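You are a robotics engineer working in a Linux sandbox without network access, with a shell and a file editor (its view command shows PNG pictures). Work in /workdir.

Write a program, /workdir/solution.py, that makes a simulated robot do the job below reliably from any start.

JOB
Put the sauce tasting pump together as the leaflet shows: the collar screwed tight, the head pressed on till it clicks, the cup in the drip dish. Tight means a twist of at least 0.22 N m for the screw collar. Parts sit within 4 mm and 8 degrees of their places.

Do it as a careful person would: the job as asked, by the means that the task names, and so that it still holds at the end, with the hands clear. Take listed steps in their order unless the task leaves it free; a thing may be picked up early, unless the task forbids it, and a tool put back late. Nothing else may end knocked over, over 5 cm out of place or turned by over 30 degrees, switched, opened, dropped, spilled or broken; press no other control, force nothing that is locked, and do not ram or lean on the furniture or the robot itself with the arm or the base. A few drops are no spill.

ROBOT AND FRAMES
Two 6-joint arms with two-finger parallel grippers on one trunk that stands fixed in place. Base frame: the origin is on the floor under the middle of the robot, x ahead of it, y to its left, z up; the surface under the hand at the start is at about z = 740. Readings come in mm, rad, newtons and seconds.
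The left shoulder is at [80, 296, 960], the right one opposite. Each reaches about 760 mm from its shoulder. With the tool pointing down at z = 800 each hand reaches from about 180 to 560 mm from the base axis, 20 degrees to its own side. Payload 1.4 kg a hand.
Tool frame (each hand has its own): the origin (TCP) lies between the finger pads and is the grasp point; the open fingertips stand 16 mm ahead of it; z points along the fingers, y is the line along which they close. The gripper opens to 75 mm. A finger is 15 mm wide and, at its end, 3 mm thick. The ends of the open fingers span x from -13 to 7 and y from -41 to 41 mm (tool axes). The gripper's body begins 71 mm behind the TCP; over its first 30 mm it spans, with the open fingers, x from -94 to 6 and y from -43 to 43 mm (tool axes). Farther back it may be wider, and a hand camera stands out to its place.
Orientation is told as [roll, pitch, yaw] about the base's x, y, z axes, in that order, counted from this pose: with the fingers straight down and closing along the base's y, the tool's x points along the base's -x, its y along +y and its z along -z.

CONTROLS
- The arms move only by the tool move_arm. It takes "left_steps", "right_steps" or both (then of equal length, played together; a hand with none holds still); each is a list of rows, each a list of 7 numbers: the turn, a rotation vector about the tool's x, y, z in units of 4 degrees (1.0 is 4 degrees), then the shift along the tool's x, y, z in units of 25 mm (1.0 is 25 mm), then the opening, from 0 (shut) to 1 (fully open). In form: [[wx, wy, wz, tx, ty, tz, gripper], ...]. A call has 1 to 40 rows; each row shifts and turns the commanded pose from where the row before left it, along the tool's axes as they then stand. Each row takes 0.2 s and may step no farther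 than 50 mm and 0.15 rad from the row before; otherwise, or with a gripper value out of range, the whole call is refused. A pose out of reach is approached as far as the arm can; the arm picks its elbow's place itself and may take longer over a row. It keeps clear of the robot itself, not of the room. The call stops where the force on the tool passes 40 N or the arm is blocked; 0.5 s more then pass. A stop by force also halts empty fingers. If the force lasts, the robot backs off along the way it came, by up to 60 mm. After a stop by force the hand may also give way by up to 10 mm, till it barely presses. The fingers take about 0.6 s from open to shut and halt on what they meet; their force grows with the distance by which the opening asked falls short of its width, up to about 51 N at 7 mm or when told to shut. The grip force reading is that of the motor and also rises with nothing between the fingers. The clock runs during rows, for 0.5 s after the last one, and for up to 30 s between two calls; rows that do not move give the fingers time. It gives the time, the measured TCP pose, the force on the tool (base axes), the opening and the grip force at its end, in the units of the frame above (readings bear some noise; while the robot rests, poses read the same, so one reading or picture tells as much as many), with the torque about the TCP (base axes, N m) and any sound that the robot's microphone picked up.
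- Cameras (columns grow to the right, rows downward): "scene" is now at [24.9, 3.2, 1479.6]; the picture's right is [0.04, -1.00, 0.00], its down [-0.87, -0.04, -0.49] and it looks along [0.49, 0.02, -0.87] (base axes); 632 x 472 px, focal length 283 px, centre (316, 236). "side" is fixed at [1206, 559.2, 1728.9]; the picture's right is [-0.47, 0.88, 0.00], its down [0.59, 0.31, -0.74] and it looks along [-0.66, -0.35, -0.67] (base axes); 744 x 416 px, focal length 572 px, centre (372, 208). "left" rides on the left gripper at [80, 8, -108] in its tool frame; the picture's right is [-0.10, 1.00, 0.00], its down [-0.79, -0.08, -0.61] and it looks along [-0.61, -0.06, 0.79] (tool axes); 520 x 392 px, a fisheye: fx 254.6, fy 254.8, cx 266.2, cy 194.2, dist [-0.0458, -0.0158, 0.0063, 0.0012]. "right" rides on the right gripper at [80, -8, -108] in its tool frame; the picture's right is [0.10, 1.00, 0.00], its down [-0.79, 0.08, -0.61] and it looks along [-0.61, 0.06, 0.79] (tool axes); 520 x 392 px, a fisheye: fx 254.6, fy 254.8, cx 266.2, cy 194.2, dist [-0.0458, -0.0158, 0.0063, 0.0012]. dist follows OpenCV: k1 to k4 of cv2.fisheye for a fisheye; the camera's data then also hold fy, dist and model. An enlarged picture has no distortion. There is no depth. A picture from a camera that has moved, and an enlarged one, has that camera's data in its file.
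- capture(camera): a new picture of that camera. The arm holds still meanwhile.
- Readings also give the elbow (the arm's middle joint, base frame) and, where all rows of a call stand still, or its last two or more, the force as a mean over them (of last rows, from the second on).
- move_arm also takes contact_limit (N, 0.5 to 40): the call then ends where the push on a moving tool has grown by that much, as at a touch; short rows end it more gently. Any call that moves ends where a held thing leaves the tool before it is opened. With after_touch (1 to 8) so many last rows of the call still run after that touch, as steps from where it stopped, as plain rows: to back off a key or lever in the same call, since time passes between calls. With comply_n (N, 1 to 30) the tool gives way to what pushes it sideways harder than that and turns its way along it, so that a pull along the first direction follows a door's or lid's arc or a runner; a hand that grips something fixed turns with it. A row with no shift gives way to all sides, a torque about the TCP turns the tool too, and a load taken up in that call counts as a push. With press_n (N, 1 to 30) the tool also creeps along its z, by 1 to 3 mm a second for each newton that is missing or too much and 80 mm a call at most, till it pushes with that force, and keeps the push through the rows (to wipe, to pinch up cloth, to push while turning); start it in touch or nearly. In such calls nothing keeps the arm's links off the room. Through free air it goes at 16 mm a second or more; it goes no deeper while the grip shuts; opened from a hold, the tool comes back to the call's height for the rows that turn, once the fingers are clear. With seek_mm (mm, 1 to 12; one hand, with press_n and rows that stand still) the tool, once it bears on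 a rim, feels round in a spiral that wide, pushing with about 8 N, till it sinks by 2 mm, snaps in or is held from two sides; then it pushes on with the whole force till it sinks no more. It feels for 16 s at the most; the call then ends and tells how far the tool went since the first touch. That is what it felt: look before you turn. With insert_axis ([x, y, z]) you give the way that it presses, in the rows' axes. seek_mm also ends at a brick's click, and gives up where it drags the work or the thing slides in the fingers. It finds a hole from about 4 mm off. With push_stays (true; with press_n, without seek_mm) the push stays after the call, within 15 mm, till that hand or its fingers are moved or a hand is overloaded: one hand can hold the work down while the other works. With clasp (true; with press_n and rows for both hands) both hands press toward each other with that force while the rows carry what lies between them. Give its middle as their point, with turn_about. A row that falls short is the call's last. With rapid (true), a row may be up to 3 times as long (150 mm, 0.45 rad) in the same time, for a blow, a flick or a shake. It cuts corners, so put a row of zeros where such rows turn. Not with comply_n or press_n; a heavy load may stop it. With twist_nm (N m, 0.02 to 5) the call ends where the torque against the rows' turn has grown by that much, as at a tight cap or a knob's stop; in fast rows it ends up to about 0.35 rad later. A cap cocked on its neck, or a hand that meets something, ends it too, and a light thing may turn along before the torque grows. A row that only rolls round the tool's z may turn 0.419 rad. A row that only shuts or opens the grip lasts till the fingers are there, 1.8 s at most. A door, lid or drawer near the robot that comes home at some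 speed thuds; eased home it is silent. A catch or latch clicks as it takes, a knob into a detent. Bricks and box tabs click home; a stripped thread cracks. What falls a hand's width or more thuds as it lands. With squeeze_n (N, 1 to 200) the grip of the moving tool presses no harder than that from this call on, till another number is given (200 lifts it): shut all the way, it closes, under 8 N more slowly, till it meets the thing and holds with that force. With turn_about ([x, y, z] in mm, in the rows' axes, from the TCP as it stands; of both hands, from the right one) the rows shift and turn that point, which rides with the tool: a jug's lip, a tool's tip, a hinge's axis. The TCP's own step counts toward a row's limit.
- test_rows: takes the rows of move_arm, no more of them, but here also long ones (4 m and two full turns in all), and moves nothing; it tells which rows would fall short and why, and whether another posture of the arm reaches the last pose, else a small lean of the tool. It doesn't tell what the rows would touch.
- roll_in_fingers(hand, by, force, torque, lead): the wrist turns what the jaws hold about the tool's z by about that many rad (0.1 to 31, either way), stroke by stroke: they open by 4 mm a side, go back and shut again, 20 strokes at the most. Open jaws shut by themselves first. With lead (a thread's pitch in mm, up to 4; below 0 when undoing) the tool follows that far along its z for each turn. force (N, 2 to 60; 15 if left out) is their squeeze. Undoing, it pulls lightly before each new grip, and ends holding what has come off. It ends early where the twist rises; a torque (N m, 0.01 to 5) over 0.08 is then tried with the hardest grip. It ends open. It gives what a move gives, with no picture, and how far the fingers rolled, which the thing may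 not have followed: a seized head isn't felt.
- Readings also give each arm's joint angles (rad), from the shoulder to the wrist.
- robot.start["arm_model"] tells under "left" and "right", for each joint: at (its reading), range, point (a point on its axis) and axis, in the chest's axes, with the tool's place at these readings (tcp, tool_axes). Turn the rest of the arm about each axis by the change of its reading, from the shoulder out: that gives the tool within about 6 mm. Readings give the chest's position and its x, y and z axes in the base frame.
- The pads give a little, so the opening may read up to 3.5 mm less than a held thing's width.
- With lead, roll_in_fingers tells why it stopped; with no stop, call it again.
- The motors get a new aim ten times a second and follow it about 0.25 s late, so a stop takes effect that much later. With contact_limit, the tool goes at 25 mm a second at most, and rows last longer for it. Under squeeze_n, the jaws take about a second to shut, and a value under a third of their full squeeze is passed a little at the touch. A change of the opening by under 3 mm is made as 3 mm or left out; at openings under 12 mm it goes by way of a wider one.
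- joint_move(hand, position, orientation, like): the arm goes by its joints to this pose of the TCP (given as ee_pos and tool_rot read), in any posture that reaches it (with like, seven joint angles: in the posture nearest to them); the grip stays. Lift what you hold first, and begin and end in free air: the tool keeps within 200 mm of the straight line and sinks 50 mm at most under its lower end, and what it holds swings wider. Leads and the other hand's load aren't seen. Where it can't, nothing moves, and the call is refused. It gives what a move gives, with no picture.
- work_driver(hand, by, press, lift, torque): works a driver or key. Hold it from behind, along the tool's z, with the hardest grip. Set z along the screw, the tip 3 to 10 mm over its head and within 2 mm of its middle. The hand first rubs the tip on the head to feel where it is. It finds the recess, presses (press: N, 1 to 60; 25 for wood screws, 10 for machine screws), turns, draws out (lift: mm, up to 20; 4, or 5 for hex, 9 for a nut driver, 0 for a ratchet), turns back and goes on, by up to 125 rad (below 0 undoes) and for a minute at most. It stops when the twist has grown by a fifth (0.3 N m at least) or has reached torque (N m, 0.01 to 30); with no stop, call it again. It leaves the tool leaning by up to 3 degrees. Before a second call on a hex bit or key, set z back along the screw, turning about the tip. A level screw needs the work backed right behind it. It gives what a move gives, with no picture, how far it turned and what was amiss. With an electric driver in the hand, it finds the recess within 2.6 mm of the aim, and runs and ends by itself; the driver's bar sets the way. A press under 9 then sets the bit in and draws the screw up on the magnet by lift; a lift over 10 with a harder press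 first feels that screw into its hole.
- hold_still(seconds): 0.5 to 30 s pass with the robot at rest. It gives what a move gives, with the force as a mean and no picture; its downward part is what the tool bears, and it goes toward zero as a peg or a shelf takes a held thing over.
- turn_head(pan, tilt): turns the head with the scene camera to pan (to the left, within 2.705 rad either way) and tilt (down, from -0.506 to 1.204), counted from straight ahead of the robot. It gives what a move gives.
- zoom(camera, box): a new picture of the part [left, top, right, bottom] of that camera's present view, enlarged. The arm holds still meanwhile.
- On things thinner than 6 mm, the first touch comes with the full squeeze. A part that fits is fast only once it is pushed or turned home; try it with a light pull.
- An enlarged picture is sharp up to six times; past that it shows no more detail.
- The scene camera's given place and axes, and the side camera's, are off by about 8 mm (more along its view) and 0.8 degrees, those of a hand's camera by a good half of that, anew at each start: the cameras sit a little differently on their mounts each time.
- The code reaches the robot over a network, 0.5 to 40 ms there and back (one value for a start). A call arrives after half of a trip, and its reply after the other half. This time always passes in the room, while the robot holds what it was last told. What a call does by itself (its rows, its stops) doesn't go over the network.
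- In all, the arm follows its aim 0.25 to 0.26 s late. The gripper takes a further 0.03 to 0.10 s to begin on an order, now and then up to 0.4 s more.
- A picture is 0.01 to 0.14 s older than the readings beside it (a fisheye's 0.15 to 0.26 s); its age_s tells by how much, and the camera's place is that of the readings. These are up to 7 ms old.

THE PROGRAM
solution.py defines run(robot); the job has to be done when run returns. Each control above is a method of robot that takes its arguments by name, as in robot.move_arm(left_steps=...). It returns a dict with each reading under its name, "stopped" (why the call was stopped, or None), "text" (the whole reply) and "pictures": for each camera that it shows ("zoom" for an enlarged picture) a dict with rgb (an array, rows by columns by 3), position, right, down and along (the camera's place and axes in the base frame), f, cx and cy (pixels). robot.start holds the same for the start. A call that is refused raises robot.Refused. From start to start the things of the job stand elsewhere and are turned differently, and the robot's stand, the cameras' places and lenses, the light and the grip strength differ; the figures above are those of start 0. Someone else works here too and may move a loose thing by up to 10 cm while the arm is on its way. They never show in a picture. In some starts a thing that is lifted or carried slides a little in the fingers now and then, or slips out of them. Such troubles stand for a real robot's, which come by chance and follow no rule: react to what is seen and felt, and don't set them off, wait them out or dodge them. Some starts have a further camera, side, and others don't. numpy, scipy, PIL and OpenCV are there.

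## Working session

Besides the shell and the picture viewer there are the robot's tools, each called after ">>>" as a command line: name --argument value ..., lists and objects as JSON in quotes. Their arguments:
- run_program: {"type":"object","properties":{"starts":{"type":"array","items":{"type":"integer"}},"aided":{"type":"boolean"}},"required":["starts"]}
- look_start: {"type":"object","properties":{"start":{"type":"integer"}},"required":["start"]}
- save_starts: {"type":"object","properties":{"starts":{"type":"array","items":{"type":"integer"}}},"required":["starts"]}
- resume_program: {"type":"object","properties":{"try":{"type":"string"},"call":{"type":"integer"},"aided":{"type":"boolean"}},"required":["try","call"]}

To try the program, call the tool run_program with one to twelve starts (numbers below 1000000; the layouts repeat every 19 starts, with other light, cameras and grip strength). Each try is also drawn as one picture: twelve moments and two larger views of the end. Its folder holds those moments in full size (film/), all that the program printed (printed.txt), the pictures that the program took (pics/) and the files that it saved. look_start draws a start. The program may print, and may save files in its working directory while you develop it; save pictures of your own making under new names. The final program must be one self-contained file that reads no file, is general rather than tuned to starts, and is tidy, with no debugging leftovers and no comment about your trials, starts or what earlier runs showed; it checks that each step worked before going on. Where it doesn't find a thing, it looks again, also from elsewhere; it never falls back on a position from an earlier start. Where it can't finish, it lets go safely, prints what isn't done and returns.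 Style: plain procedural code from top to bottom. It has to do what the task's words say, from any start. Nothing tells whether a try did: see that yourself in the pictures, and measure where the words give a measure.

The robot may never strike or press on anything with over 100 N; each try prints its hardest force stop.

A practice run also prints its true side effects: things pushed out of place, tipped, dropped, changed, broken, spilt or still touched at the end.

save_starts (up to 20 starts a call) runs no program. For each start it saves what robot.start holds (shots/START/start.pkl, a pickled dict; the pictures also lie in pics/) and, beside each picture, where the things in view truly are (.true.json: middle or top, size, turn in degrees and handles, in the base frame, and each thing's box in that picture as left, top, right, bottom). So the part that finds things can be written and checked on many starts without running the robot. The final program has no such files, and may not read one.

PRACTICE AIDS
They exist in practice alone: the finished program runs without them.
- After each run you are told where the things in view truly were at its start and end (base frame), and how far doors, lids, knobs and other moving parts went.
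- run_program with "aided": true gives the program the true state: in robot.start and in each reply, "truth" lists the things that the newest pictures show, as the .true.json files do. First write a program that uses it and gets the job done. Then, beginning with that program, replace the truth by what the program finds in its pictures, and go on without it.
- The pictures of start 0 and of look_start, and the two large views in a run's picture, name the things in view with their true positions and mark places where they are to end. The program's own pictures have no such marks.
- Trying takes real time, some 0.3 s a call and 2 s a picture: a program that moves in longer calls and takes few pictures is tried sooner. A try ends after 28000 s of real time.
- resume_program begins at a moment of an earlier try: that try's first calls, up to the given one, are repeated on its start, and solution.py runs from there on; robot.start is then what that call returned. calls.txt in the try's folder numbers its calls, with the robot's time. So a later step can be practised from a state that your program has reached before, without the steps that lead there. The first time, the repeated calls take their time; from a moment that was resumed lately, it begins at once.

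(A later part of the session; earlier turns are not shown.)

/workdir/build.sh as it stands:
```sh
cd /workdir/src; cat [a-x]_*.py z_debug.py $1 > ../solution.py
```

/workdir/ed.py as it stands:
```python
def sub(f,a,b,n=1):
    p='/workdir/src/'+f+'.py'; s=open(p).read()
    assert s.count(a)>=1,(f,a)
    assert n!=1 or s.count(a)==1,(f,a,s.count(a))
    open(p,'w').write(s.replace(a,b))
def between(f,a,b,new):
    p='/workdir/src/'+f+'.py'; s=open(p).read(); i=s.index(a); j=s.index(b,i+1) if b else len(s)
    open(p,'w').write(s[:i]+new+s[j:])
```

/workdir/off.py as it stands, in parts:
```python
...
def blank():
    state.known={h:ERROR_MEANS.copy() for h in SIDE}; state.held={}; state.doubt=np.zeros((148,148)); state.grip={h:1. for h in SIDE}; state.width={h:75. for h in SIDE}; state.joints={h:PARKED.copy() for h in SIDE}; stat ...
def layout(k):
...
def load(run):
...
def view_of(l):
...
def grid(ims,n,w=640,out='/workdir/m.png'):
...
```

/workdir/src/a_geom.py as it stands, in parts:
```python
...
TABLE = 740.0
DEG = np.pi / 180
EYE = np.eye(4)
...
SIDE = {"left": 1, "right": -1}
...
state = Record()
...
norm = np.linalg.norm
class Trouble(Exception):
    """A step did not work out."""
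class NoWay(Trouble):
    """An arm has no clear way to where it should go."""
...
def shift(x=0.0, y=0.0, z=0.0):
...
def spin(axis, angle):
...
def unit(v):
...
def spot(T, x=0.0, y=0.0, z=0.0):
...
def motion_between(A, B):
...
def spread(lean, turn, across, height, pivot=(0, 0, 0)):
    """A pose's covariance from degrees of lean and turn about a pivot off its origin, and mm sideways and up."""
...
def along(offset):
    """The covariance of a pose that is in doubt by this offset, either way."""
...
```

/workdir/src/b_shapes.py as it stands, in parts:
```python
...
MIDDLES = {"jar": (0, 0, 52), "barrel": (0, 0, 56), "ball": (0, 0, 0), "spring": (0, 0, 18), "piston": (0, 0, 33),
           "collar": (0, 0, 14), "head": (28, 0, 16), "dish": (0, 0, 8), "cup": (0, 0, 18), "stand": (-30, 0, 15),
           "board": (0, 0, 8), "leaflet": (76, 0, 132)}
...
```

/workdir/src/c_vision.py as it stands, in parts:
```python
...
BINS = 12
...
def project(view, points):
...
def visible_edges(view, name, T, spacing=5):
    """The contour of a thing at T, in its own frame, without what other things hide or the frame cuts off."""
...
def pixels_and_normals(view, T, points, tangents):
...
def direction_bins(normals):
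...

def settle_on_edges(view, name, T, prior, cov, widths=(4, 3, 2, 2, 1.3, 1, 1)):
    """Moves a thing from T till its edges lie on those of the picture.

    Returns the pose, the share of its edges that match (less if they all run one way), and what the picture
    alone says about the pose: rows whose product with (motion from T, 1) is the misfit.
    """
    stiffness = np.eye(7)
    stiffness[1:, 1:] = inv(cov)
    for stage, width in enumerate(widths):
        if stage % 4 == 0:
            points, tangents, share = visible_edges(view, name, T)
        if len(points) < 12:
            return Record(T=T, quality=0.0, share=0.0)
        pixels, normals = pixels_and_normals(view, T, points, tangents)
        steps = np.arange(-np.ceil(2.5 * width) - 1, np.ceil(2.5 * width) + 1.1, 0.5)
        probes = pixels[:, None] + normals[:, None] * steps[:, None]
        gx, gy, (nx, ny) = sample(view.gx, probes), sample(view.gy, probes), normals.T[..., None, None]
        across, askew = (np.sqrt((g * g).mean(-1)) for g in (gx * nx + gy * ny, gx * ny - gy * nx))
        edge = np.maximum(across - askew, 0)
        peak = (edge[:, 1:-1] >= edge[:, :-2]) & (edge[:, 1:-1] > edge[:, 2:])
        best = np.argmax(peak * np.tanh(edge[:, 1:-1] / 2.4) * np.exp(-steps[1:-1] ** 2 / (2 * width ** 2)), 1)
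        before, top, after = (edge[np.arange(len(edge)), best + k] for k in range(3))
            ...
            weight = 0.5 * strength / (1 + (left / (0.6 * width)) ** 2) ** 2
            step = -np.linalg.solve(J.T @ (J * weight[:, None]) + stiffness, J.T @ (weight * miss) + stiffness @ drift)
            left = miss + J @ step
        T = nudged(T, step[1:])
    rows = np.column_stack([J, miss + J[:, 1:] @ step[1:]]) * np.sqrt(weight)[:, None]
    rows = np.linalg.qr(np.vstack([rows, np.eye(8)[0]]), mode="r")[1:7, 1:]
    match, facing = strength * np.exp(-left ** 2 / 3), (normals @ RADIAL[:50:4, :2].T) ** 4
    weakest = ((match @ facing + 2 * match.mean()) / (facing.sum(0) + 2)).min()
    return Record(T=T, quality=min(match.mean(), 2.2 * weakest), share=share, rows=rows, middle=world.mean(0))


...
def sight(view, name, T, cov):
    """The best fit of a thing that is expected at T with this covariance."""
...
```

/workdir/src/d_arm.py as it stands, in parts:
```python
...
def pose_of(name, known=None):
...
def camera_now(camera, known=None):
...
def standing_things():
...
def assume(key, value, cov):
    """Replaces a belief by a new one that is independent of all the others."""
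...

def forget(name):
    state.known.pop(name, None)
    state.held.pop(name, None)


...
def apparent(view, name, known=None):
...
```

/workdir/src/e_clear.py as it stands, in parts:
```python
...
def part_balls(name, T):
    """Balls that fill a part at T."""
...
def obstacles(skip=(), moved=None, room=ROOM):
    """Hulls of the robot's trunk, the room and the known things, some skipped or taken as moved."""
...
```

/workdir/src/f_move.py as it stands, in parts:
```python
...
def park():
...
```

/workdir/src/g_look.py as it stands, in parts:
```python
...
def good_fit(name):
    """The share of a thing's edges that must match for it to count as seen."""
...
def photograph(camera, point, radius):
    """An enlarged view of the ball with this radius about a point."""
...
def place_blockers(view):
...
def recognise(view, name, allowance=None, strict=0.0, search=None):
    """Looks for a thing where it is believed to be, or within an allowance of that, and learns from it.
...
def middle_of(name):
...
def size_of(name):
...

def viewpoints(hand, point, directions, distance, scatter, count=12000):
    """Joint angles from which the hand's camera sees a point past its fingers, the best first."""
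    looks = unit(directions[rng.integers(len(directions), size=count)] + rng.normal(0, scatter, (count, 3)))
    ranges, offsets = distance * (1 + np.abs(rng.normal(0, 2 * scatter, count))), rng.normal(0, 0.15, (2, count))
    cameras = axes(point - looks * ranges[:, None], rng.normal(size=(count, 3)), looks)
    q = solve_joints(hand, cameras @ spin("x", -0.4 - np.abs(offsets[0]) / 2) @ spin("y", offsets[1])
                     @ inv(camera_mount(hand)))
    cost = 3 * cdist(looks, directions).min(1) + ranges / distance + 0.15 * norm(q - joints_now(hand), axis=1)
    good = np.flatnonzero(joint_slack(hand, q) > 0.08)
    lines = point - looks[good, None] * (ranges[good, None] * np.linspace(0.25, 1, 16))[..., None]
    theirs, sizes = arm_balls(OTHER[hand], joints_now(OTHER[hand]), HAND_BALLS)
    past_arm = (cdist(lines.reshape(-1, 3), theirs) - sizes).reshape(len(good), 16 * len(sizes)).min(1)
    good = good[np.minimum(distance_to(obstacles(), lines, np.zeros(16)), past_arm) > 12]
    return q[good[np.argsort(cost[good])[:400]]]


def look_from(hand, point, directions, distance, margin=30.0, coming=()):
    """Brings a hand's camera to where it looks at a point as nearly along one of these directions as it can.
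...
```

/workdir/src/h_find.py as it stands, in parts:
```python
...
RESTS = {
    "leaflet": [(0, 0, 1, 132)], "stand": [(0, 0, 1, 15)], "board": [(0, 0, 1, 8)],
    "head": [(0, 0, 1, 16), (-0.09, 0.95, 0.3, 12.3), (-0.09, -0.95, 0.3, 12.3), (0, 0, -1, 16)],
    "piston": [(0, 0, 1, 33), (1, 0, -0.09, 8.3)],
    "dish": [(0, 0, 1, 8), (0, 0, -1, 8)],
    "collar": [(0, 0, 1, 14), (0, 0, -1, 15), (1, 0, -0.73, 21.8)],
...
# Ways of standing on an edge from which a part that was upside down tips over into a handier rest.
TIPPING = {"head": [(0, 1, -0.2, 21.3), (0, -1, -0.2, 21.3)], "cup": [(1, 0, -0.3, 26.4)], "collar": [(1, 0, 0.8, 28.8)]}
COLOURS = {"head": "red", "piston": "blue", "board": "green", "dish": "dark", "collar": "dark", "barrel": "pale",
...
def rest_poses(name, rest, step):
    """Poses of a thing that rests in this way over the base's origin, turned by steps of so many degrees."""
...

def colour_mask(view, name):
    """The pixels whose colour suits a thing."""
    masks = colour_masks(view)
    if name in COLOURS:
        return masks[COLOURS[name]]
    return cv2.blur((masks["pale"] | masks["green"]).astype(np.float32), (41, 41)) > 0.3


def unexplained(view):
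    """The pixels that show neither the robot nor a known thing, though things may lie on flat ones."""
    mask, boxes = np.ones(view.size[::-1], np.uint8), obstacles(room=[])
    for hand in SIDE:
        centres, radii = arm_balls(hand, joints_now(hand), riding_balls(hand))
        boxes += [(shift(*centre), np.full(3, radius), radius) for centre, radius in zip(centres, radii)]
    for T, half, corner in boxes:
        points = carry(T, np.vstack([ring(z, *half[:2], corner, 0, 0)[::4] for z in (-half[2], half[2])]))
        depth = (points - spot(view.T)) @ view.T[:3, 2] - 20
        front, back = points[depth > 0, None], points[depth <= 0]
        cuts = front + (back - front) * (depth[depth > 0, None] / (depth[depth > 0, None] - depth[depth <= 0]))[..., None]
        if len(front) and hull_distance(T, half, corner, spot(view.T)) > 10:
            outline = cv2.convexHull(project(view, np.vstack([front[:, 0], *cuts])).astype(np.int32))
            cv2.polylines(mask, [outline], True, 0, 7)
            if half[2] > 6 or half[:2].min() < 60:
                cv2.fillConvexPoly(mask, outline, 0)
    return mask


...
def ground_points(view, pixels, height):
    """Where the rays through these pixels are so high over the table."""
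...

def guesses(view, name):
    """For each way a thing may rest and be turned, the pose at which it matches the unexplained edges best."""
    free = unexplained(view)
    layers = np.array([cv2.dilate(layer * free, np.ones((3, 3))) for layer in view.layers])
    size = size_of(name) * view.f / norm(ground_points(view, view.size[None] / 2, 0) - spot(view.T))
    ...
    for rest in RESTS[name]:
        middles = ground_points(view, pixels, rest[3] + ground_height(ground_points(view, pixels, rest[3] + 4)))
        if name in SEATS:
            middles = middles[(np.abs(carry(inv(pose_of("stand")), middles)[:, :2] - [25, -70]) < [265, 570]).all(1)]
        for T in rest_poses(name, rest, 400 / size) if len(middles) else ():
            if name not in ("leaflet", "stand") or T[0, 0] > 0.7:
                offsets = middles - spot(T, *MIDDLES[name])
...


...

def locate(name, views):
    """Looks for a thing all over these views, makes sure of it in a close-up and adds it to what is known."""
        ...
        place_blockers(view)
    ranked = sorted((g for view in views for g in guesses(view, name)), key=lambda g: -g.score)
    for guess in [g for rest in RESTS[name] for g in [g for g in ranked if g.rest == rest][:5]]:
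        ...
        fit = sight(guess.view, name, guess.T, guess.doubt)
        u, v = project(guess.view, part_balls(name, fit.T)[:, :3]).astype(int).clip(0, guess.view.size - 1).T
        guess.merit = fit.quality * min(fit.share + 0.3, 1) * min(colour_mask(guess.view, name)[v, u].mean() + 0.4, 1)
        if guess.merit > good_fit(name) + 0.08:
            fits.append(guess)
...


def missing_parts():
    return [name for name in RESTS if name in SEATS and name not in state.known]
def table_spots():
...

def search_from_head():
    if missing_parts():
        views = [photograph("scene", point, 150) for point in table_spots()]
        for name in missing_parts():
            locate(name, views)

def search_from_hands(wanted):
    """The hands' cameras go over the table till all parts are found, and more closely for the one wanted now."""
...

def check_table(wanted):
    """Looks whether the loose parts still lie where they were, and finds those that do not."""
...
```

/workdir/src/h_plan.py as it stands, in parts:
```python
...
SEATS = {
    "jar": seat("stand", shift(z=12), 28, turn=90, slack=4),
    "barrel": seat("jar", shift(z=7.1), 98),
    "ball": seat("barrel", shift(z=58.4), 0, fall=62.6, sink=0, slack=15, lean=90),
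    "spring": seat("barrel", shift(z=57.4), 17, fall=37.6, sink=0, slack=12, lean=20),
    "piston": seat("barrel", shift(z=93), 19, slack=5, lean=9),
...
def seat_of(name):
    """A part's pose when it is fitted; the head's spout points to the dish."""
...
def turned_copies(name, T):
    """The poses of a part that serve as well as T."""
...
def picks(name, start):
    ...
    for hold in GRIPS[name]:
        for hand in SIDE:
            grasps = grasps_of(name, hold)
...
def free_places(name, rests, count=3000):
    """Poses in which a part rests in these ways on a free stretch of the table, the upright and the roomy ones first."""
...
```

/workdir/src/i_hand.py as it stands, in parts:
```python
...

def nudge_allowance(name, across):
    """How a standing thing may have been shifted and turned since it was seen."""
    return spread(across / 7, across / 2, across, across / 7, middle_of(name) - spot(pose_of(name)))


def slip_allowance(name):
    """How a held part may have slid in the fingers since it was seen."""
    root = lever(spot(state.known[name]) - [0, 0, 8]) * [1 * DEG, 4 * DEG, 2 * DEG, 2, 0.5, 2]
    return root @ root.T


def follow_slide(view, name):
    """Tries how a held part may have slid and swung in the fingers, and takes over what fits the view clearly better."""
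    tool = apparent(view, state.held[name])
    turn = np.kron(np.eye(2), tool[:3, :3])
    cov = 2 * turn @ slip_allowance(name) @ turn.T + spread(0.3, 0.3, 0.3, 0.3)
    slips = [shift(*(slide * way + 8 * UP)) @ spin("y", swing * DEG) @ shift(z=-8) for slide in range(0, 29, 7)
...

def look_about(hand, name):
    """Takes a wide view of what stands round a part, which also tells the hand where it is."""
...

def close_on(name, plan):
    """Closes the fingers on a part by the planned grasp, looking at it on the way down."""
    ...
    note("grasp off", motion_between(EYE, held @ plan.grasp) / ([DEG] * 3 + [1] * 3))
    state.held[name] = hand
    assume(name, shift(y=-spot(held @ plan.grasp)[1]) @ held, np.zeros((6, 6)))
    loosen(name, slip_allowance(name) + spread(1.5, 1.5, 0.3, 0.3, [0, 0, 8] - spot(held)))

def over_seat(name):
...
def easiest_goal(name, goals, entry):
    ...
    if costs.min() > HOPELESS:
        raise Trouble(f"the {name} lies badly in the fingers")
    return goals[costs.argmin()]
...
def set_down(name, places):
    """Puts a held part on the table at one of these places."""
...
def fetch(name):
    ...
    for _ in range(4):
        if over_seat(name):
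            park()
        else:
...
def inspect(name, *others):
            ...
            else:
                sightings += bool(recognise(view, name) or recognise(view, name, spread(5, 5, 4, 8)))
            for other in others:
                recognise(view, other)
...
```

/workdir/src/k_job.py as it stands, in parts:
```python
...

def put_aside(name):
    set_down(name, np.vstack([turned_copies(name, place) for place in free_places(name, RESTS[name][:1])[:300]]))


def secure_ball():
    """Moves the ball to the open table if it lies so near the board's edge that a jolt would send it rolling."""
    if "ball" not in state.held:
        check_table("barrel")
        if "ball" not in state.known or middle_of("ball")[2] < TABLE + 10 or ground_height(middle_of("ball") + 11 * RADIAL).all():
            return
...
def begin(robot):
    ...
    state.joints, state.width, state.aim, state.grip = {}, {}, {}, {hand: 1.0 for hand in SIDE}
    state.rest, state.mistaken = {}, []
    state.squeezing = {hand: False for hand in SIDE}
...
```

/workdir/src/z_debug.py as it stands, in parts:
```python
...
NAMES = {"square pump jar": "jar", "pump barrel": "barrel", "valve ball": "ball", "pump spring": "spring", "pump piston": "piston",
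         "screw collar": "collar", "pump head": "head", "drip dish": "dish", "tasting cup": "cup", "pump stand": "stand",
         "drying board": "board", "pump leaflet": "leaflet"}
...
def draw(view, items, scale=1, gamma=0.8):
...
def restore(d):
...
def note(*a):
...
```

View /workdir/m.png

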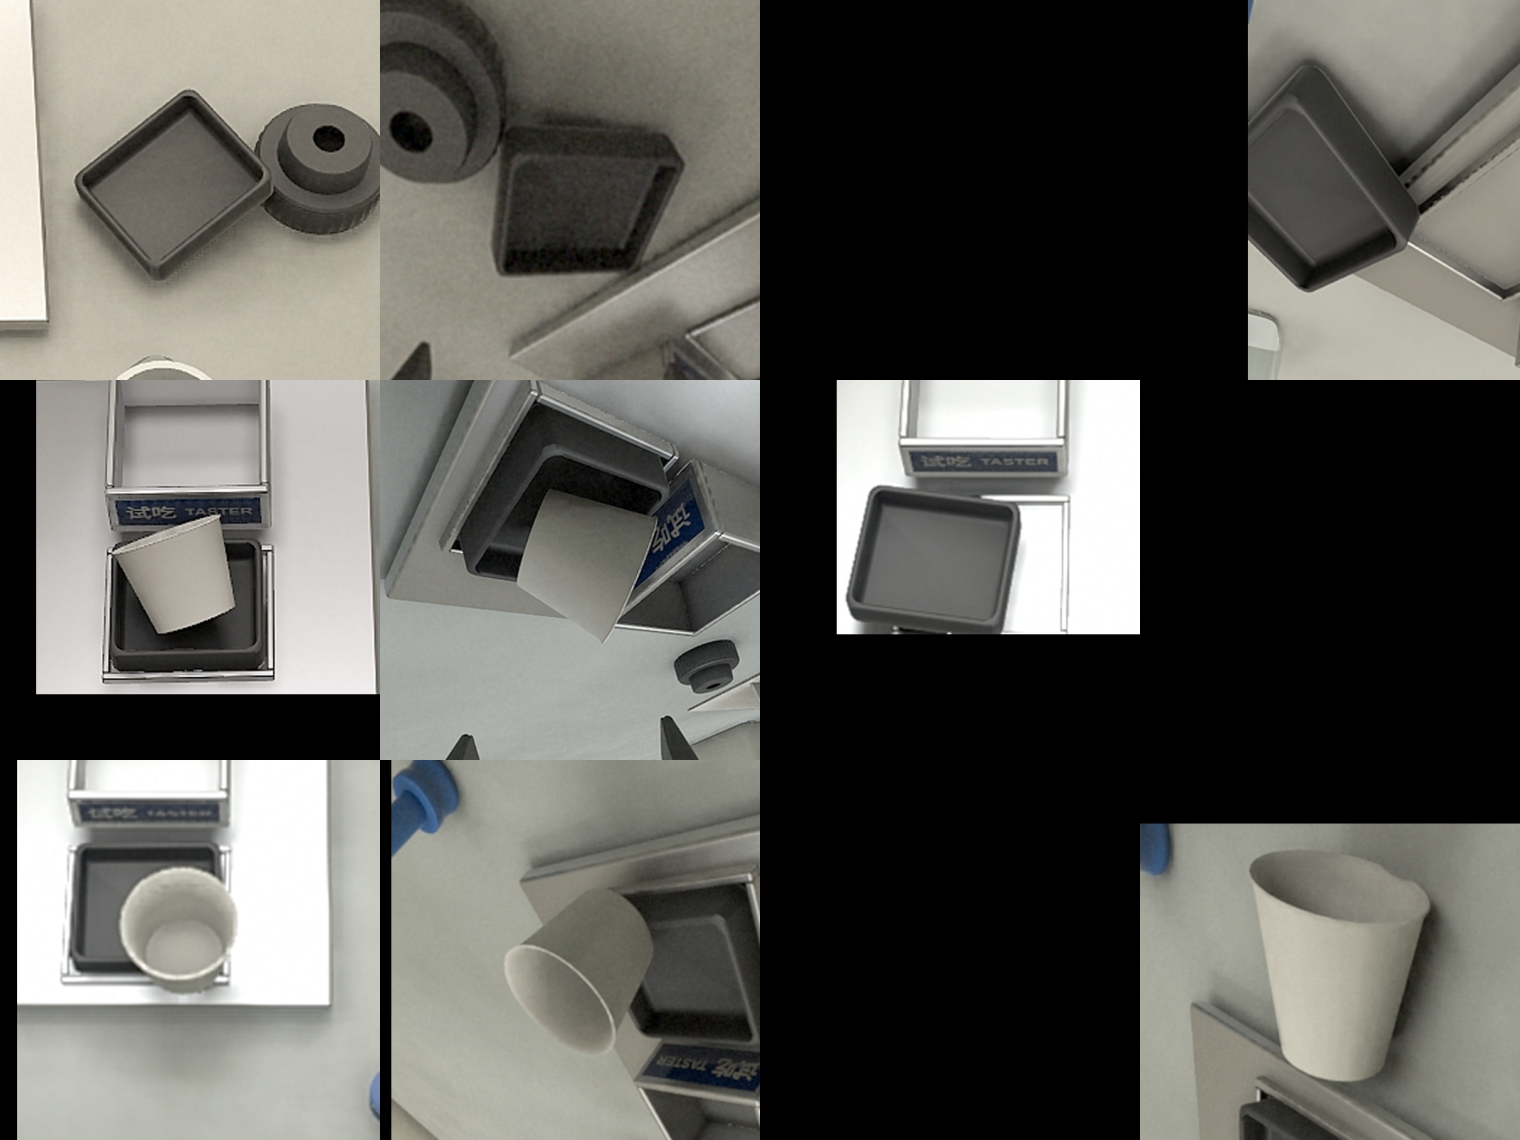

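```bash
cd /workdir; python - <<'E'
from ed import *
between('h_find','def unexplained(view):','    for hand in SIDE:','''def unexplained(view, skip=()):
    """The pixels that show neither the robot nor a known thing, though things may lie on flat and on skipped ones."""
    mask, boxes = np.ones(view.size[::-1], np.uint8), obstacles(skip, room=[])
''')
between('h_find','def guesses(view, name):','        middles = ground_points','''def guesses(view, name, rests, askew=False):
    """For each way a thing may rest and be turned, the pose at which it matches the unexplained edges best.

    A part that lies askew may lie on anything, so only the very edges of the known things are left out for it.
    """
    beneath = [other for other in standing_things() if askew and other != "leaflet"]
    free = unexplained(view, beneath)
    layers = view.layers * free
    for other in beneath:
        pixels, normals = pixels_and_normals(view, pose_of(other), *visible_edges(view, other, pose_of(other), 3)[:2])
        for (u, v), k in zip(pixels.astype(int), direction_bins(normals)):
            layers[np.arange(k - 2, k + 3) % BINS, v - 3:v + 5, u - 3:u + 5] = 0
    size = size_of(name) * view.f / norm(ground_points(view, view.size[None] / 2, 0) - spot(view.T))
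    layers = np.array([cv2.dilate(layer, np.ones((max(int(size / 18 * askew), 1) * 2 + 1,) * 2)) for layer in layers])
    busy = cv2.blur((layers.max(0) > 0.6).astype(np.float32), (int(1.5 * size),) * 2) > 0.08
    likely = cv2.dilate(colour_mask(view, name) * free, np.ones((7, 7))) & busy
    stride = 3 + askew
    pixels, out = stride * np.argwhere(likely[::stride, ::stride])[:, ::-1], []
    for rest in rests:
''')
sub('h_find','for T in rest_poses(name, rest, 400 / size) if','for T in rest_poses(name, rest, 18 if askew else 400 / size) if')
sub('h_find','for g in guesses(view, name))','for g in guesses(view, name, RESTS[name]))')
sub('h_find','''        u, v = project(guess.view, part_balls(name, fit.T)[:, :3]).astype(int).clip(0, guess.view.size - 1).T
        guess.merit = fit.quality * min(fit.share + 0.3, 1) * min(colour_mask(guess.view, name)[v, u].mean() + 0.4, 1)
''','''        guess.merit = merit(guess.view, name, fit)
''')
sub('h_find','''def locate(name, views):''','''def colour_share(view, name, T):
    u, v = project(view, part_balls(name, T)[:, :3]).astype(int).clip(0, view.size - 1).T
    return colour_mask(view, name)[v, u].mean()


def merit(view, name, fit):
    """A fit's quality, less if little of the thing shows or its colour is wrong."""
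    return fit.quality * min(fit.share + 0.3, 1) * min(colour_share(view, name, fit.T) + 0.4, 1)


def locate(name, views):''')
sub('h_find','''def missing_parts():''','''def any_rests(name):
    """Ways a part may lie on or against other things, some 18 degrees apart."""
    period, rests, balls = SEATS[name].turn * DEG, [], part_balls(name, shift(*-np.array(MIDDLES[name])))
    for lean in np.linspace(0, np.pi, 11):
        for turn in np.linspace(0, period, max(round(period * np.sin(lean) / (18 * DEG)), 1), endpoint=False):
            up = spin("z", turn)[:3, :3] @ [np.sin(lean), 0, np.cos(lean)]
            rests.append((*up, 6 + (balls[:, 3] - balls[:, :3] @ up).max()))
    return rests


def askew_poses(view, name):
    """The few poses, of all that a part can have, that fit a view best."""
    place_blockers(view)
    ranked, fits = sorted(guesses(view, name, any_rests(name), askew=True), key=lambda g: -g.score), []
    while ranked and len(fits) < 30:
        T = ranked[0].T
        alike = [norm(motion_between(T, g.T) * [60, 60, 60, 1, 1, 1]) < 28 for g in ranked]
        ranked = [g for g, drop in zip(ranked, alike) if not drop]
        doubt = spread(7, 7, 3, 3, T[:3, :3] @ MIDDLES[name]) + along(12 * unit(spot(T) - spot(view.T)))
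        fits.append(sight(view, name, T, doubt))
    return [fit.T for fit in sorted(fits, key=lambda fit: -merit(view, name, fit))[:6]]


def agreement(views, name, T, first):
    """How well the views agree on a part that the first one shows at T, and the pose that they make of it."""
    total, depth = 0, 16
    for view in sorted(views, key=lambda view: view is first):
        doubt = spread(3, 3, 2.5, 2.5, T[:3, :3] @ MIDDLES[name]) + along(depth * unit(spot(T) - spot(first.T)))
        fit = sight(view, name, T, doubt)
        gain = fit.quality * min(colour_share(view, name, fit.T) + 0.6, 1) - good_fit(name) - 0.05
        total += gain * min(fit.share / 0.5, 1)
        if gain > 0 and fit.share > 0.3:
            T, depth = fit.T, 2
    return total, T


def search_round(name, point):
    """Looks for a part in any pose at all about a point, from the head and from both hands."""
    forget(name)
    park()
    views, poses = [], []
    for camera in ("scene", *SIDE):
        with suppress(NoWay):
            if camera in SIDE:
                look_from(camera, point, [(0.3, -0.7 * SIDE[camera], -1)], 270, 50)
            views.append(look_about(camera, point))
            poses += [(T, views[-1]) for T in askew_poses(views[-1], name)]
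    total, T = max((agreement(views, name, *pose) for pose in poses), key=lambda pair: pair[0], default=(0, EYE))
    note("search round", name, total, len(views), spot(T, *MIDDLES[name]), T[2, :3])
    if total > 0.3:
        assume(name, T, spread(4, 4, 4, 4, T[:3, :3] @ MIDDLES[name]))
        for view in views[1:]:
            recognise(view, name)
        state.finder[name] = "hands"
    park()
    return name in state.known and recognise(photograph("scene", middle_of(name), size_of(name) + 20), name) is not NotImplemented


def missing_parts():''')
between('i_hand','def look_about','def close_on','')
sub('i_hand','look_about(hand, name)','look_about(hand, middle_of(name), name)')
between('i_hand','def nudge_allowance','def slip_allowance','')
sub('g_look','''def viewpoints(''','''def nudge_allowance(name, across):
    """How a standing thing may have been shifted and turned since it was seen."""
    return spread(across / 7, across / 2, across, across / 7, middle_of(name) - spot(pose_of(name)))


def look_about(camera, point, but=None):
    """Takes a wide view of what stands round a point, which also tells the camera where it is."""
    view = photograph(camera, point, 130)
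    for other in sorted(standing_things(), key=lambda other: -size_of(other)):
        if other not in (but, "leaflet", *state.fitted) and norm(middle_of(other) - point) < size_of(other) + 90:
            recognise(view, other, nudge_allowance(other, 1.0 if other in SEATS else 0.3), strict=0.08)
    view.T = camera_now(camera)
    return view


def viewpoints(''')
E
cat > /tmp/ask.py <<'E'
exec(open('/workdir/off.py').read())
VERBOSE=False
ims=[]
for run,k,n in (('130',55,'dish'),('130',56,'dish'),('131',53,'dish'),('133',162,'cup'),('133',146,'cup'),('135',79,'dish'),('135',304,'cup'),('135',367,'cup')):
    L=load('040_start'+run); v=view_of(L[k]); forget(n); t0=time.time()
    t=[t for t in L[k]['truth'] if NAMES.get(t['name'])==n]
    P=askew_poses(v,n)
    print(run,k,n,t and (t[0]['centre'],t[0]['tilt']),round(time.time()-t0),[(np.round(spot(T,*MIDDLES[n])).astype(int).tolist(),round(np.degrees(np.arccos(T[2,2]))),round(sight(v,n,T,spread(1,1,1,1)).quality,2)) for T in P[:4]],flush=True)
    ims.append(draw(v,[(n,P[1],(255,255,0)),(n,P[0])]) if len(P)>1 else v.rgb)
grid(ims,4,400)
E
python /tmp/ask.py
```

```text
130 55 dish ([487.0, -125.0, 756.0], 17) 10 [([490, -118, 755], 13, np.float64(0.86)), ([495, -120, 748], 19, np.float64(0.8)), ([494, -118, 750], 169, np.float64(0.81)), ([482, -116, 768], 142, np.float64(0.78))]
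130 56 dish ([487.0, -125.0, 756.0], 17) 6 [([487, -120, 762], 16, np.float64(0.62)), ([478, 507, 789], 72, np.float64(0.42)), ([485, 501, 789], 72, np.float64(0.52)), ([479, 506, 788], 108, np.float64(0.48))]
131 53 dish ([308.0, 12.0, 755.0], 17) 8 [([303, 6, 759], 166, np.float64(0.83)), ([300, 9, 760], 169, np.float64(0.78)), ([300, 12, 764], 171, np.float64(0.65)), ([673, -48, 784], 156, np.float64(0.48))]
133 162 cup ([421.0, 52.0, 777.0], 57) 3 [([413, 56, 790], 49, np.float64(0.6)), ([419, 55, 775], 93, np.float64(0.56)), ([466, 44, 785], 73, np.float64(0.49)), ([422, 60, 784], 138, np.float64(0.47))]
133 146 cup ([421.0, 52.0, 777.0], 57) 2 [([420, 59, 777], 57, np.float64(0.73)), ([673, -65, 770], 19, np.float64(0.65)), ([752, -87, 773], 34, np.float64(0.53)), ([768, -150, 770], 17, np.float64(0.51))]
135 79 dish ([316.0, 67.0, 763.0], 0) 8 [([316, 73, 772], 178, np.float64(0.84)), ([319, 73, 764], 2, np.float64(0.82)), ([306, 73, 781], 162, np.float64(0.86)), ([316, 72, 771], 5, np.float64(0.8))]
135 304 cup ([295.0, 34.0, 784.0], 0) 2 [([301, 39, 784], 0, np.float64(0.69)), ([304, 33, 780], 74, np.float64(0.36)), ([304, 33, 780], 11, np.float64(0.35)), ([304, 31, 785], 159, np.float64(0.34))]
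135 367 cup ([250.0, 53.0, 759.0], 81) 2 [([677, -112, 768], 93, np.float64(0.42)), ([663, -102, 774], 160, np.float64(0.63)), ([550, 0, 767], 17, np.float64(0.49)), ([666, -103, 776], 143, np.float64(0.51))]
```

View /workdir/m.png

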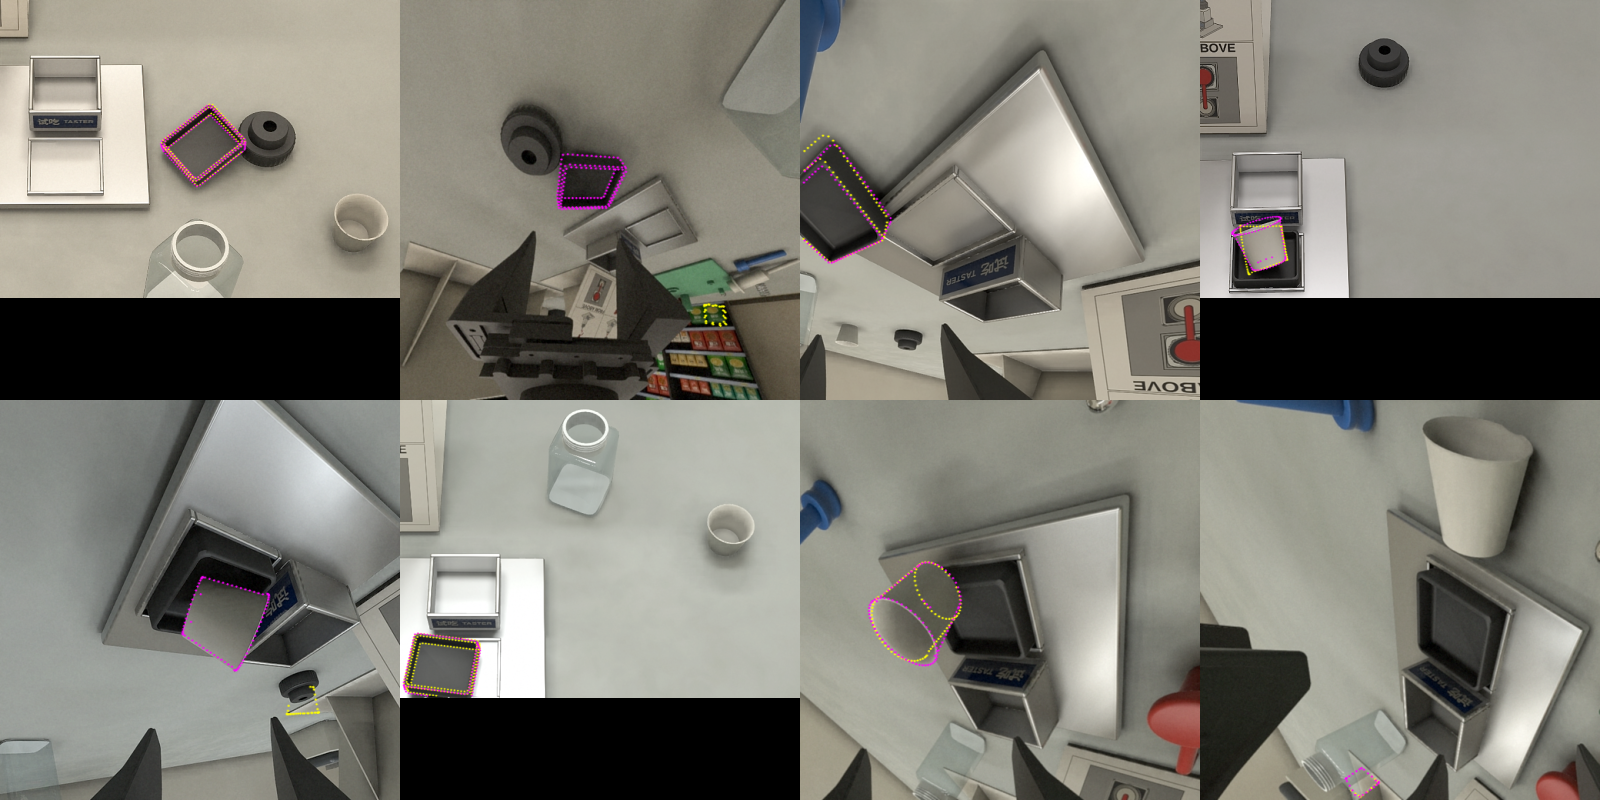

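```bash
cd /workdir; python - <<'E'
from ed import *
sub('h_find','''def guesses(view, name, rests, askew=False):
    """For each way a thing may rest and be turned, the pose at which it matches the unexplained edges best.

    A part that lies askew may lie on anything, so only the very edges of the known things are left out for it.
    """
''','''def guesses(view, name, about=None):
    """For each way a thing may rest and be turned, the pose at which it matches the unexplained edges best.

    About a given point it may lie askew on anything, so there only the very edges of known things are left out.
    """
    askew = about is not None
''')
sub('h_find','for g in guesses(view, name, RESTS[name]))','for g in guesses(view, name))')
sub('h_find','    for rest in rests:\n        middles','    for rest in any_rests(name) if askew else RESTS[name]:\n        middles')
sub('h_find','''        if name in SEATS:
            middles = middles[''','''        if askew:
            middles = middles[norm((middles - about)[:, :2], axis=1) < 175]
        elif name in SEATS:
            middles = middles[''')
between('h_find','def any_rests(name):','def missing_parts','''def askew_poses(view, name, about):
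    """The few poses, of all that a part can have about a point, that fit a view best."""
    place_blockers(view)
    ranked, fits = sorted(guesses(view, name, about), key=lambda g: -g.score), []
    while ranked and len(fits) < 30:
        T = ranked[0].T
        ranked = [g for g in ranked if norm(motion_between(T, g.T) * [60, 60, 60, 1, 1, 1]) > 28]
        doubt = spread(7, 7, 3, 3, T[:3, :3] @ MIDDLES[name]) + along(12 * unit(spot(T) - spot(view.T)))
        fits.append(sight(view, name, T, doubt))
    poses = [fit.T for fit in sorted(fits, key=lambda fit: -merit(view, name, fit))[:6]]
    return poses + [T @ shift(z=2 * MIDDLES[name][2]) @ spin("x", np.pi) for T in poses[:2]]


def agreement(views, name, T, first):
    """How well the views agree on a part that the first one shows at T, and the pose that they make of it."""
    out, depth = Record(T=T, total=0, explained=0), 16
    for view in sorted(views, key=lambda view: view is first):
        doubt = spread(3, 3, 2.5, 2.5, T[:3, :3] @ MIDDLES[name]) + along(depth * unit(spot(T) - spot(first.T)))
        fit = sight(view, name, out.T, doubt)
        gain = fit.quality * min(colour_share(view, name, fit.T) + 0.6, 1) - good_fit(name) - 0.05
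        out.total += gain * min(fit.share / 0.5, 1)
        out.explained += gain * fit.length
        if gain > 0 and fit.share > 0.3:
            out.T, depth = fit.T, 2
    return out


def search_round(name, point):
    """Looks for a part in any pose at all about a point, from the head and from both hands."""
    views, poses = [], []
    for camera in ("scene", *SIDE):
        with suppress(NoWay):
            if camera in SIDE:
                look_from(camera, point, [(0.3, -0.7 * SIDE[camera], -1)], 270, 50)
            views.append(look_about(camera, point))
            poses += [(T, views[-1]) for T in askew_poses(views[-1], name, point)]
    best = max((agreement(views, name, *pose) for pose in [*poses, (seat_of(name), views[0])]), key=lambda a: a.explained)
    note("search round", name, best.total, len(views), spot(best.T, *MIDDLES[name]), best.T[2, :3])
    if best.total > 0.3:
        assume(name, best.T, spread(4, 4, 4, 4, best.T[:3, :3] @ MIDDLES[name]))
        state.finder[name] = state.rest[name] = None
        for view in views[1:]:
            recognise(view, name)
    park()
    if name in state.known:
        recognise(photograph("scene", middle_of(name), size_of(name) + 20), name)
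    return name in state.known


''')
sub('h_find','''def colour_mask(view, name):''','''def rest_with(name, up, raised=0):
    """The rest of a part that has this direction up and touches the ground, or something so much higher."""
    balls = part_balls(name, shift(*-np.array(MIDDLES[name])))
    return *up, raised + (balls[:, 3] - balls[:, :3] @ up).max()


def any_rests(name):
    """Ways a part may lie on or against other things, some 18 degrees apart."""
    period = SEATS[name].turn
    return [rest_with(name, spot(spin("z", turn * DEG) @ spin("y", lean), z=1), 6) for lean in np.linspace(0, np.pi, 11)
            for turn in np.linspace(0, period, max(round(period * np.sin(lean) / 18), 1), endpoint=False)]


def colour_mask(view, name):''')
sub('h_find','''    search_from_head()
    search_from_hands(wanted)
    if wanted not in state.known:
        raise Trouble(f"the {wanted} is nowhere to be seen")
''','''    was_over_seat = over_seat(wanted)
    if maybe_askew(wanted):
        forget(wanted)
        for point in state.last_seen.get(wanted, []) + table_spots() * (state.tries % 4 == 3):
            if search_round(wanted, point):
                break
    search_from_head()
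    search_from_hands(wanted)
    if wanted not in state.known:
        if not was_over_seat:
            raise Trouble(f"the {wanted} is nowhere to be seen")
        assume(wanted, seat_of(wanted), spread(3, 3, 3, 5))
''')
sub('h_find','''def check_table(wanted):''','''def maybe_askew(name):
    """Whether a part has fallen, or has been sought in vain as if it lay flat."""
    return name != "ball" and (name in state.fallen or state.tries > 2)


def check_table(wanted):''')
sub('h_find','''"collar": [(1, 0, 0.8, 28.8)]}''','''"collar": [(1, 0, 0.8, 28.8)],
           "dish": [(0, 1, 0.7, 25.1), (1, 0, 0.7, 28.1)]}''')
sub('c_vision','''            return Record(T=T, quality=0.0, share=0.0)
        pixels''','''            return unseen(T)
        pixels''')
sub('c_vision','''        return Record(T=T, quality=0.0, share=0.0)''','''        return unseen(T)''')
sub('c_vision','''def settle_on_edges(''','''def unseen(T):
    return Record(T=T, quality=0.0, share=0.0, length=0.0)


def settle_on_edges(''')
sub('c_vision','''share=share, rows=rows, middle=world.mean(0))''','''share=share, rows=rows, middle=world.mean(0),
                  length=len(points) * norm(spot(T) - spot(view.T)) / view.f)''')
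sub('d_arm','''def forget(name):
''','''def forget(name):
    if name in state.known:
        state.last_seen[name] = [np.r_[middle_of(name)[:2], TABLE + 20]]
''')
sub('i_hand','if over_seat(name):\n            park()','if over_seat(name) and not maybe_askew(name):\n            park()')
sub('i_hand','raise Trouble(f"the {name} lies badly','raise NoWay(f"the {name} lies badly')
sub('i_hand','''    state.held[name] = hand
''','''    state.held[name] = hand
    state.fallen.discard(name)
''')
sub('i_hand','''                sightings += bool(recognise(view, name) or recognise(view, name, spread(5, 5, 4, 8)))
''','''                seen = recognise(view, name) or recognise(view, name, spread(5, 5, 4, 8))
                note("colour", name, colour_share(view, name, apparent(view, name)))
                sightings += bool(seen and colour_share(view, name, apparent(view, name)) > 0.15)
''')
sub('k_job','''                forget(name)
                if fell_on_seat:''','''                forget(name)
                state.fallen.add(name)
                if fell_on_seat:''')
between('k_job','def put_aside','def secure_ball','''def put_aside(name):
    """Sets a held part down on a free stretch of the table, in its usual rest or else as it hangs."""
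    for rest in (RESTS[name][0], rest_with(name, pose_of(name)[2, :3])):
        with suppress(NoWay):
            return set_down(name, np.vstack([turned_copies(name, place) for place in free_places(name, [rest])[:300]]))
    raise Trouble(f"the {name} cannot be put down")


''')
sub('k_job','state.rest, state.mistaken = {}, []','state.rest, state.mistaken, state.last_seen, state.fallen = {}, [], {}, set()')
sub('z_debug','state.rest={}; state.mistaken=[]','state.rest={}; state.mistaken=[]; state.last_seen={}; state.fallen=set()')
E
sed -i 's/state.mistaken=\[\]; state.tries=0/state.mistaken=[]; state.last_seen={}; state.fallen=set(); state.tries=0/' off.py
cat > /tmp/col.py <<'E'
exec(open('/workdir/off.py').read())
import collections
Q=collections.defaultdict(list)
for run in sorted(glob.glob('/workdir/runs/03[89]_start*')):
    run=run.split('/')[-1]; L=load(run)
    for k,l in enumerate(L):
        f=l.get('fits',[])
        if len(f)>1 and not l['state']['held'] and l['camera']!='scene':
            for n,T,F,q in f[1:]:
                if n in SEATS and f[0][0]==('collar' if n=='head' else SEATS[n].on) and n not in('ball','spring') and q>good_fit(n):
                    restore(l['state'])
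                    if over_seat(n):
                        v=view_of(l); Q[n].append((round(float(colour_share(v,n,F)),2),run,k))
for n,q in Q.items(): print(n,len(q),sorted(q)[:4],np.median([a[0] for a in q]))
E
python /tmp/col.py
```

```text
jar 30 [(0.68, '038_start95', 58), (0.68, '039_start116', 56), (0.71, '038_start92', 68), (0.71, '039_start118', 52)] 0.96
barrel 88 [(0.58, '038_start92', 170), (0.63, '038_start92', 161), (0.67, '038_start108', 151), (0.67, '038_start94', 142)] 0.73
piston 26 [(0.87, '038_start108', 149), (0.87, '038_start108', 150), (0.87, '038_start92', 150), (0.87, '038_start92', 151)] 0.87
collar 147 [(0.85, '038_start97', 189), (0.85, '039_start105', 203), (0.85, '039_start105', 204), (0.85, '039_start105', 205)] 0.9
head 54 [(1.0, '038_start108', 227), (1.0, '038_start108', 228), (1.0, '038_start108', 269), (1.0, '038_start108', 270)] 1.0
dish 24 [(0.78, '038_start95', 231), (0.78, '039_start118', 235), (0.79, '038_start93', 237), (0.8, '038_start92', 273)] 0.82
cup 72 [(0.18, '039_start96', 245), (0.35, '038_start108', 280), (0.36, '038_start97', 261), (0.38, '038_start94', 243)] 0.57
```

```bash
cd /workdir; python - <<'E'
from ed import *
sub('i_hand','''                note("colour", name, colour_share(view, name, apparent(view, name)))
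                sightings += bool(seen and colour_share(view, name, apparent(view, name)) > 0.15)
''','''                sightings += bool(seen and (name == "cup" or colour_share(view, name, apparent(view, name)) > 0.35))
''')
E
sed -i 's/P=askew_poses(v,n)/P=askew_poses(v,n,np.array(t[0]["centre"])+[40,30,0])/' /tmp/ask.py; python /tmp/ask.py | cut -c1-200; sh build.sh y_dropcup.py; python -c "import solution"
```

```text
130 55 dish ([487.0, -125.0, 756.0], 17) 10 [([490, -118, 755], 13, np.float64(0.86)), ([495, -120, 748], 19, np.float64(0.8)), ([494, -118, 750], 169, np.float64(0.81)), ([482, -116, 768], 142, np.fl
130 56 dish ([487.0, -125.0, 756.0], 17) 8 [([494, -119, 752], 164, np.float64(0.75)), ([489, -117, 756], 165, np.float64(0.73)), ([487, -120, 762], 16, np.float64(0.62)), ([490, -122, 776], 40, np.fl
131 53 dish ([308.0, 12.0, 755.0], 17) 12 [([303, 7, 759], 165, np.float64(0.82)), ([302, 8, 759], 17, np.float64(0.67)), ([299, 12, 762], 169, np.float64(0.74)), ([307, 0, 755], 167, np.float64(0.72)
133 162 cup ([421.0, 52.0, 777.0], 57) 3 [([415, 56, 786], 53, np.float64(0.71)), ([414, 56, 789], 49, np.float64(0.61)), ([467, 43, 785], 70, np.float64(0.5)), ([412, 55, 788], 90, np.float64(0.52))]
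133 146 cup ([421.0, 52.0, 777.0], 57) 5 [([420, 59, 777], 57, np.float64(0.73)), ([420, 62, 780], 50, np.float64(0.62)), ([407, 74, 790], 127, np.float64(0.56)), ([382, 115, 778], 40, np.float64(0.44
135 79 dish ([316.0, 67.0, 763.0], 0) 8 [([308, 71, 775], 154, np.float64(0.87)), ([307, 73, 781], 162, np.float64(0.86)), ([317, 73, 772], 177, np.float64(0.85)), ([319, 74, 766], 173, np.float64(0.8
135 304 cup ([295.0, 34.0, 784.0], 0) 4 [([302, 37, 783], 1, np.float64(0.67)), ([302, 37, 783], 1, np.float64(0.67)), ([302, 37, 784], 1, np.float64(0.68)), ([302, 36, 783], 2, np.float64(0.65))]
135 367 cup ([250.0, 53.0, 759.0], 81) 4 [([295, 115, 770], 66, np.float64(0.61)), ([287, 120, 788], 114, np.float64(0.5)), ([250, 64, 768], 125, np.float64(0.43)), ([254, 59, 762], 138, np.float64(0.
```

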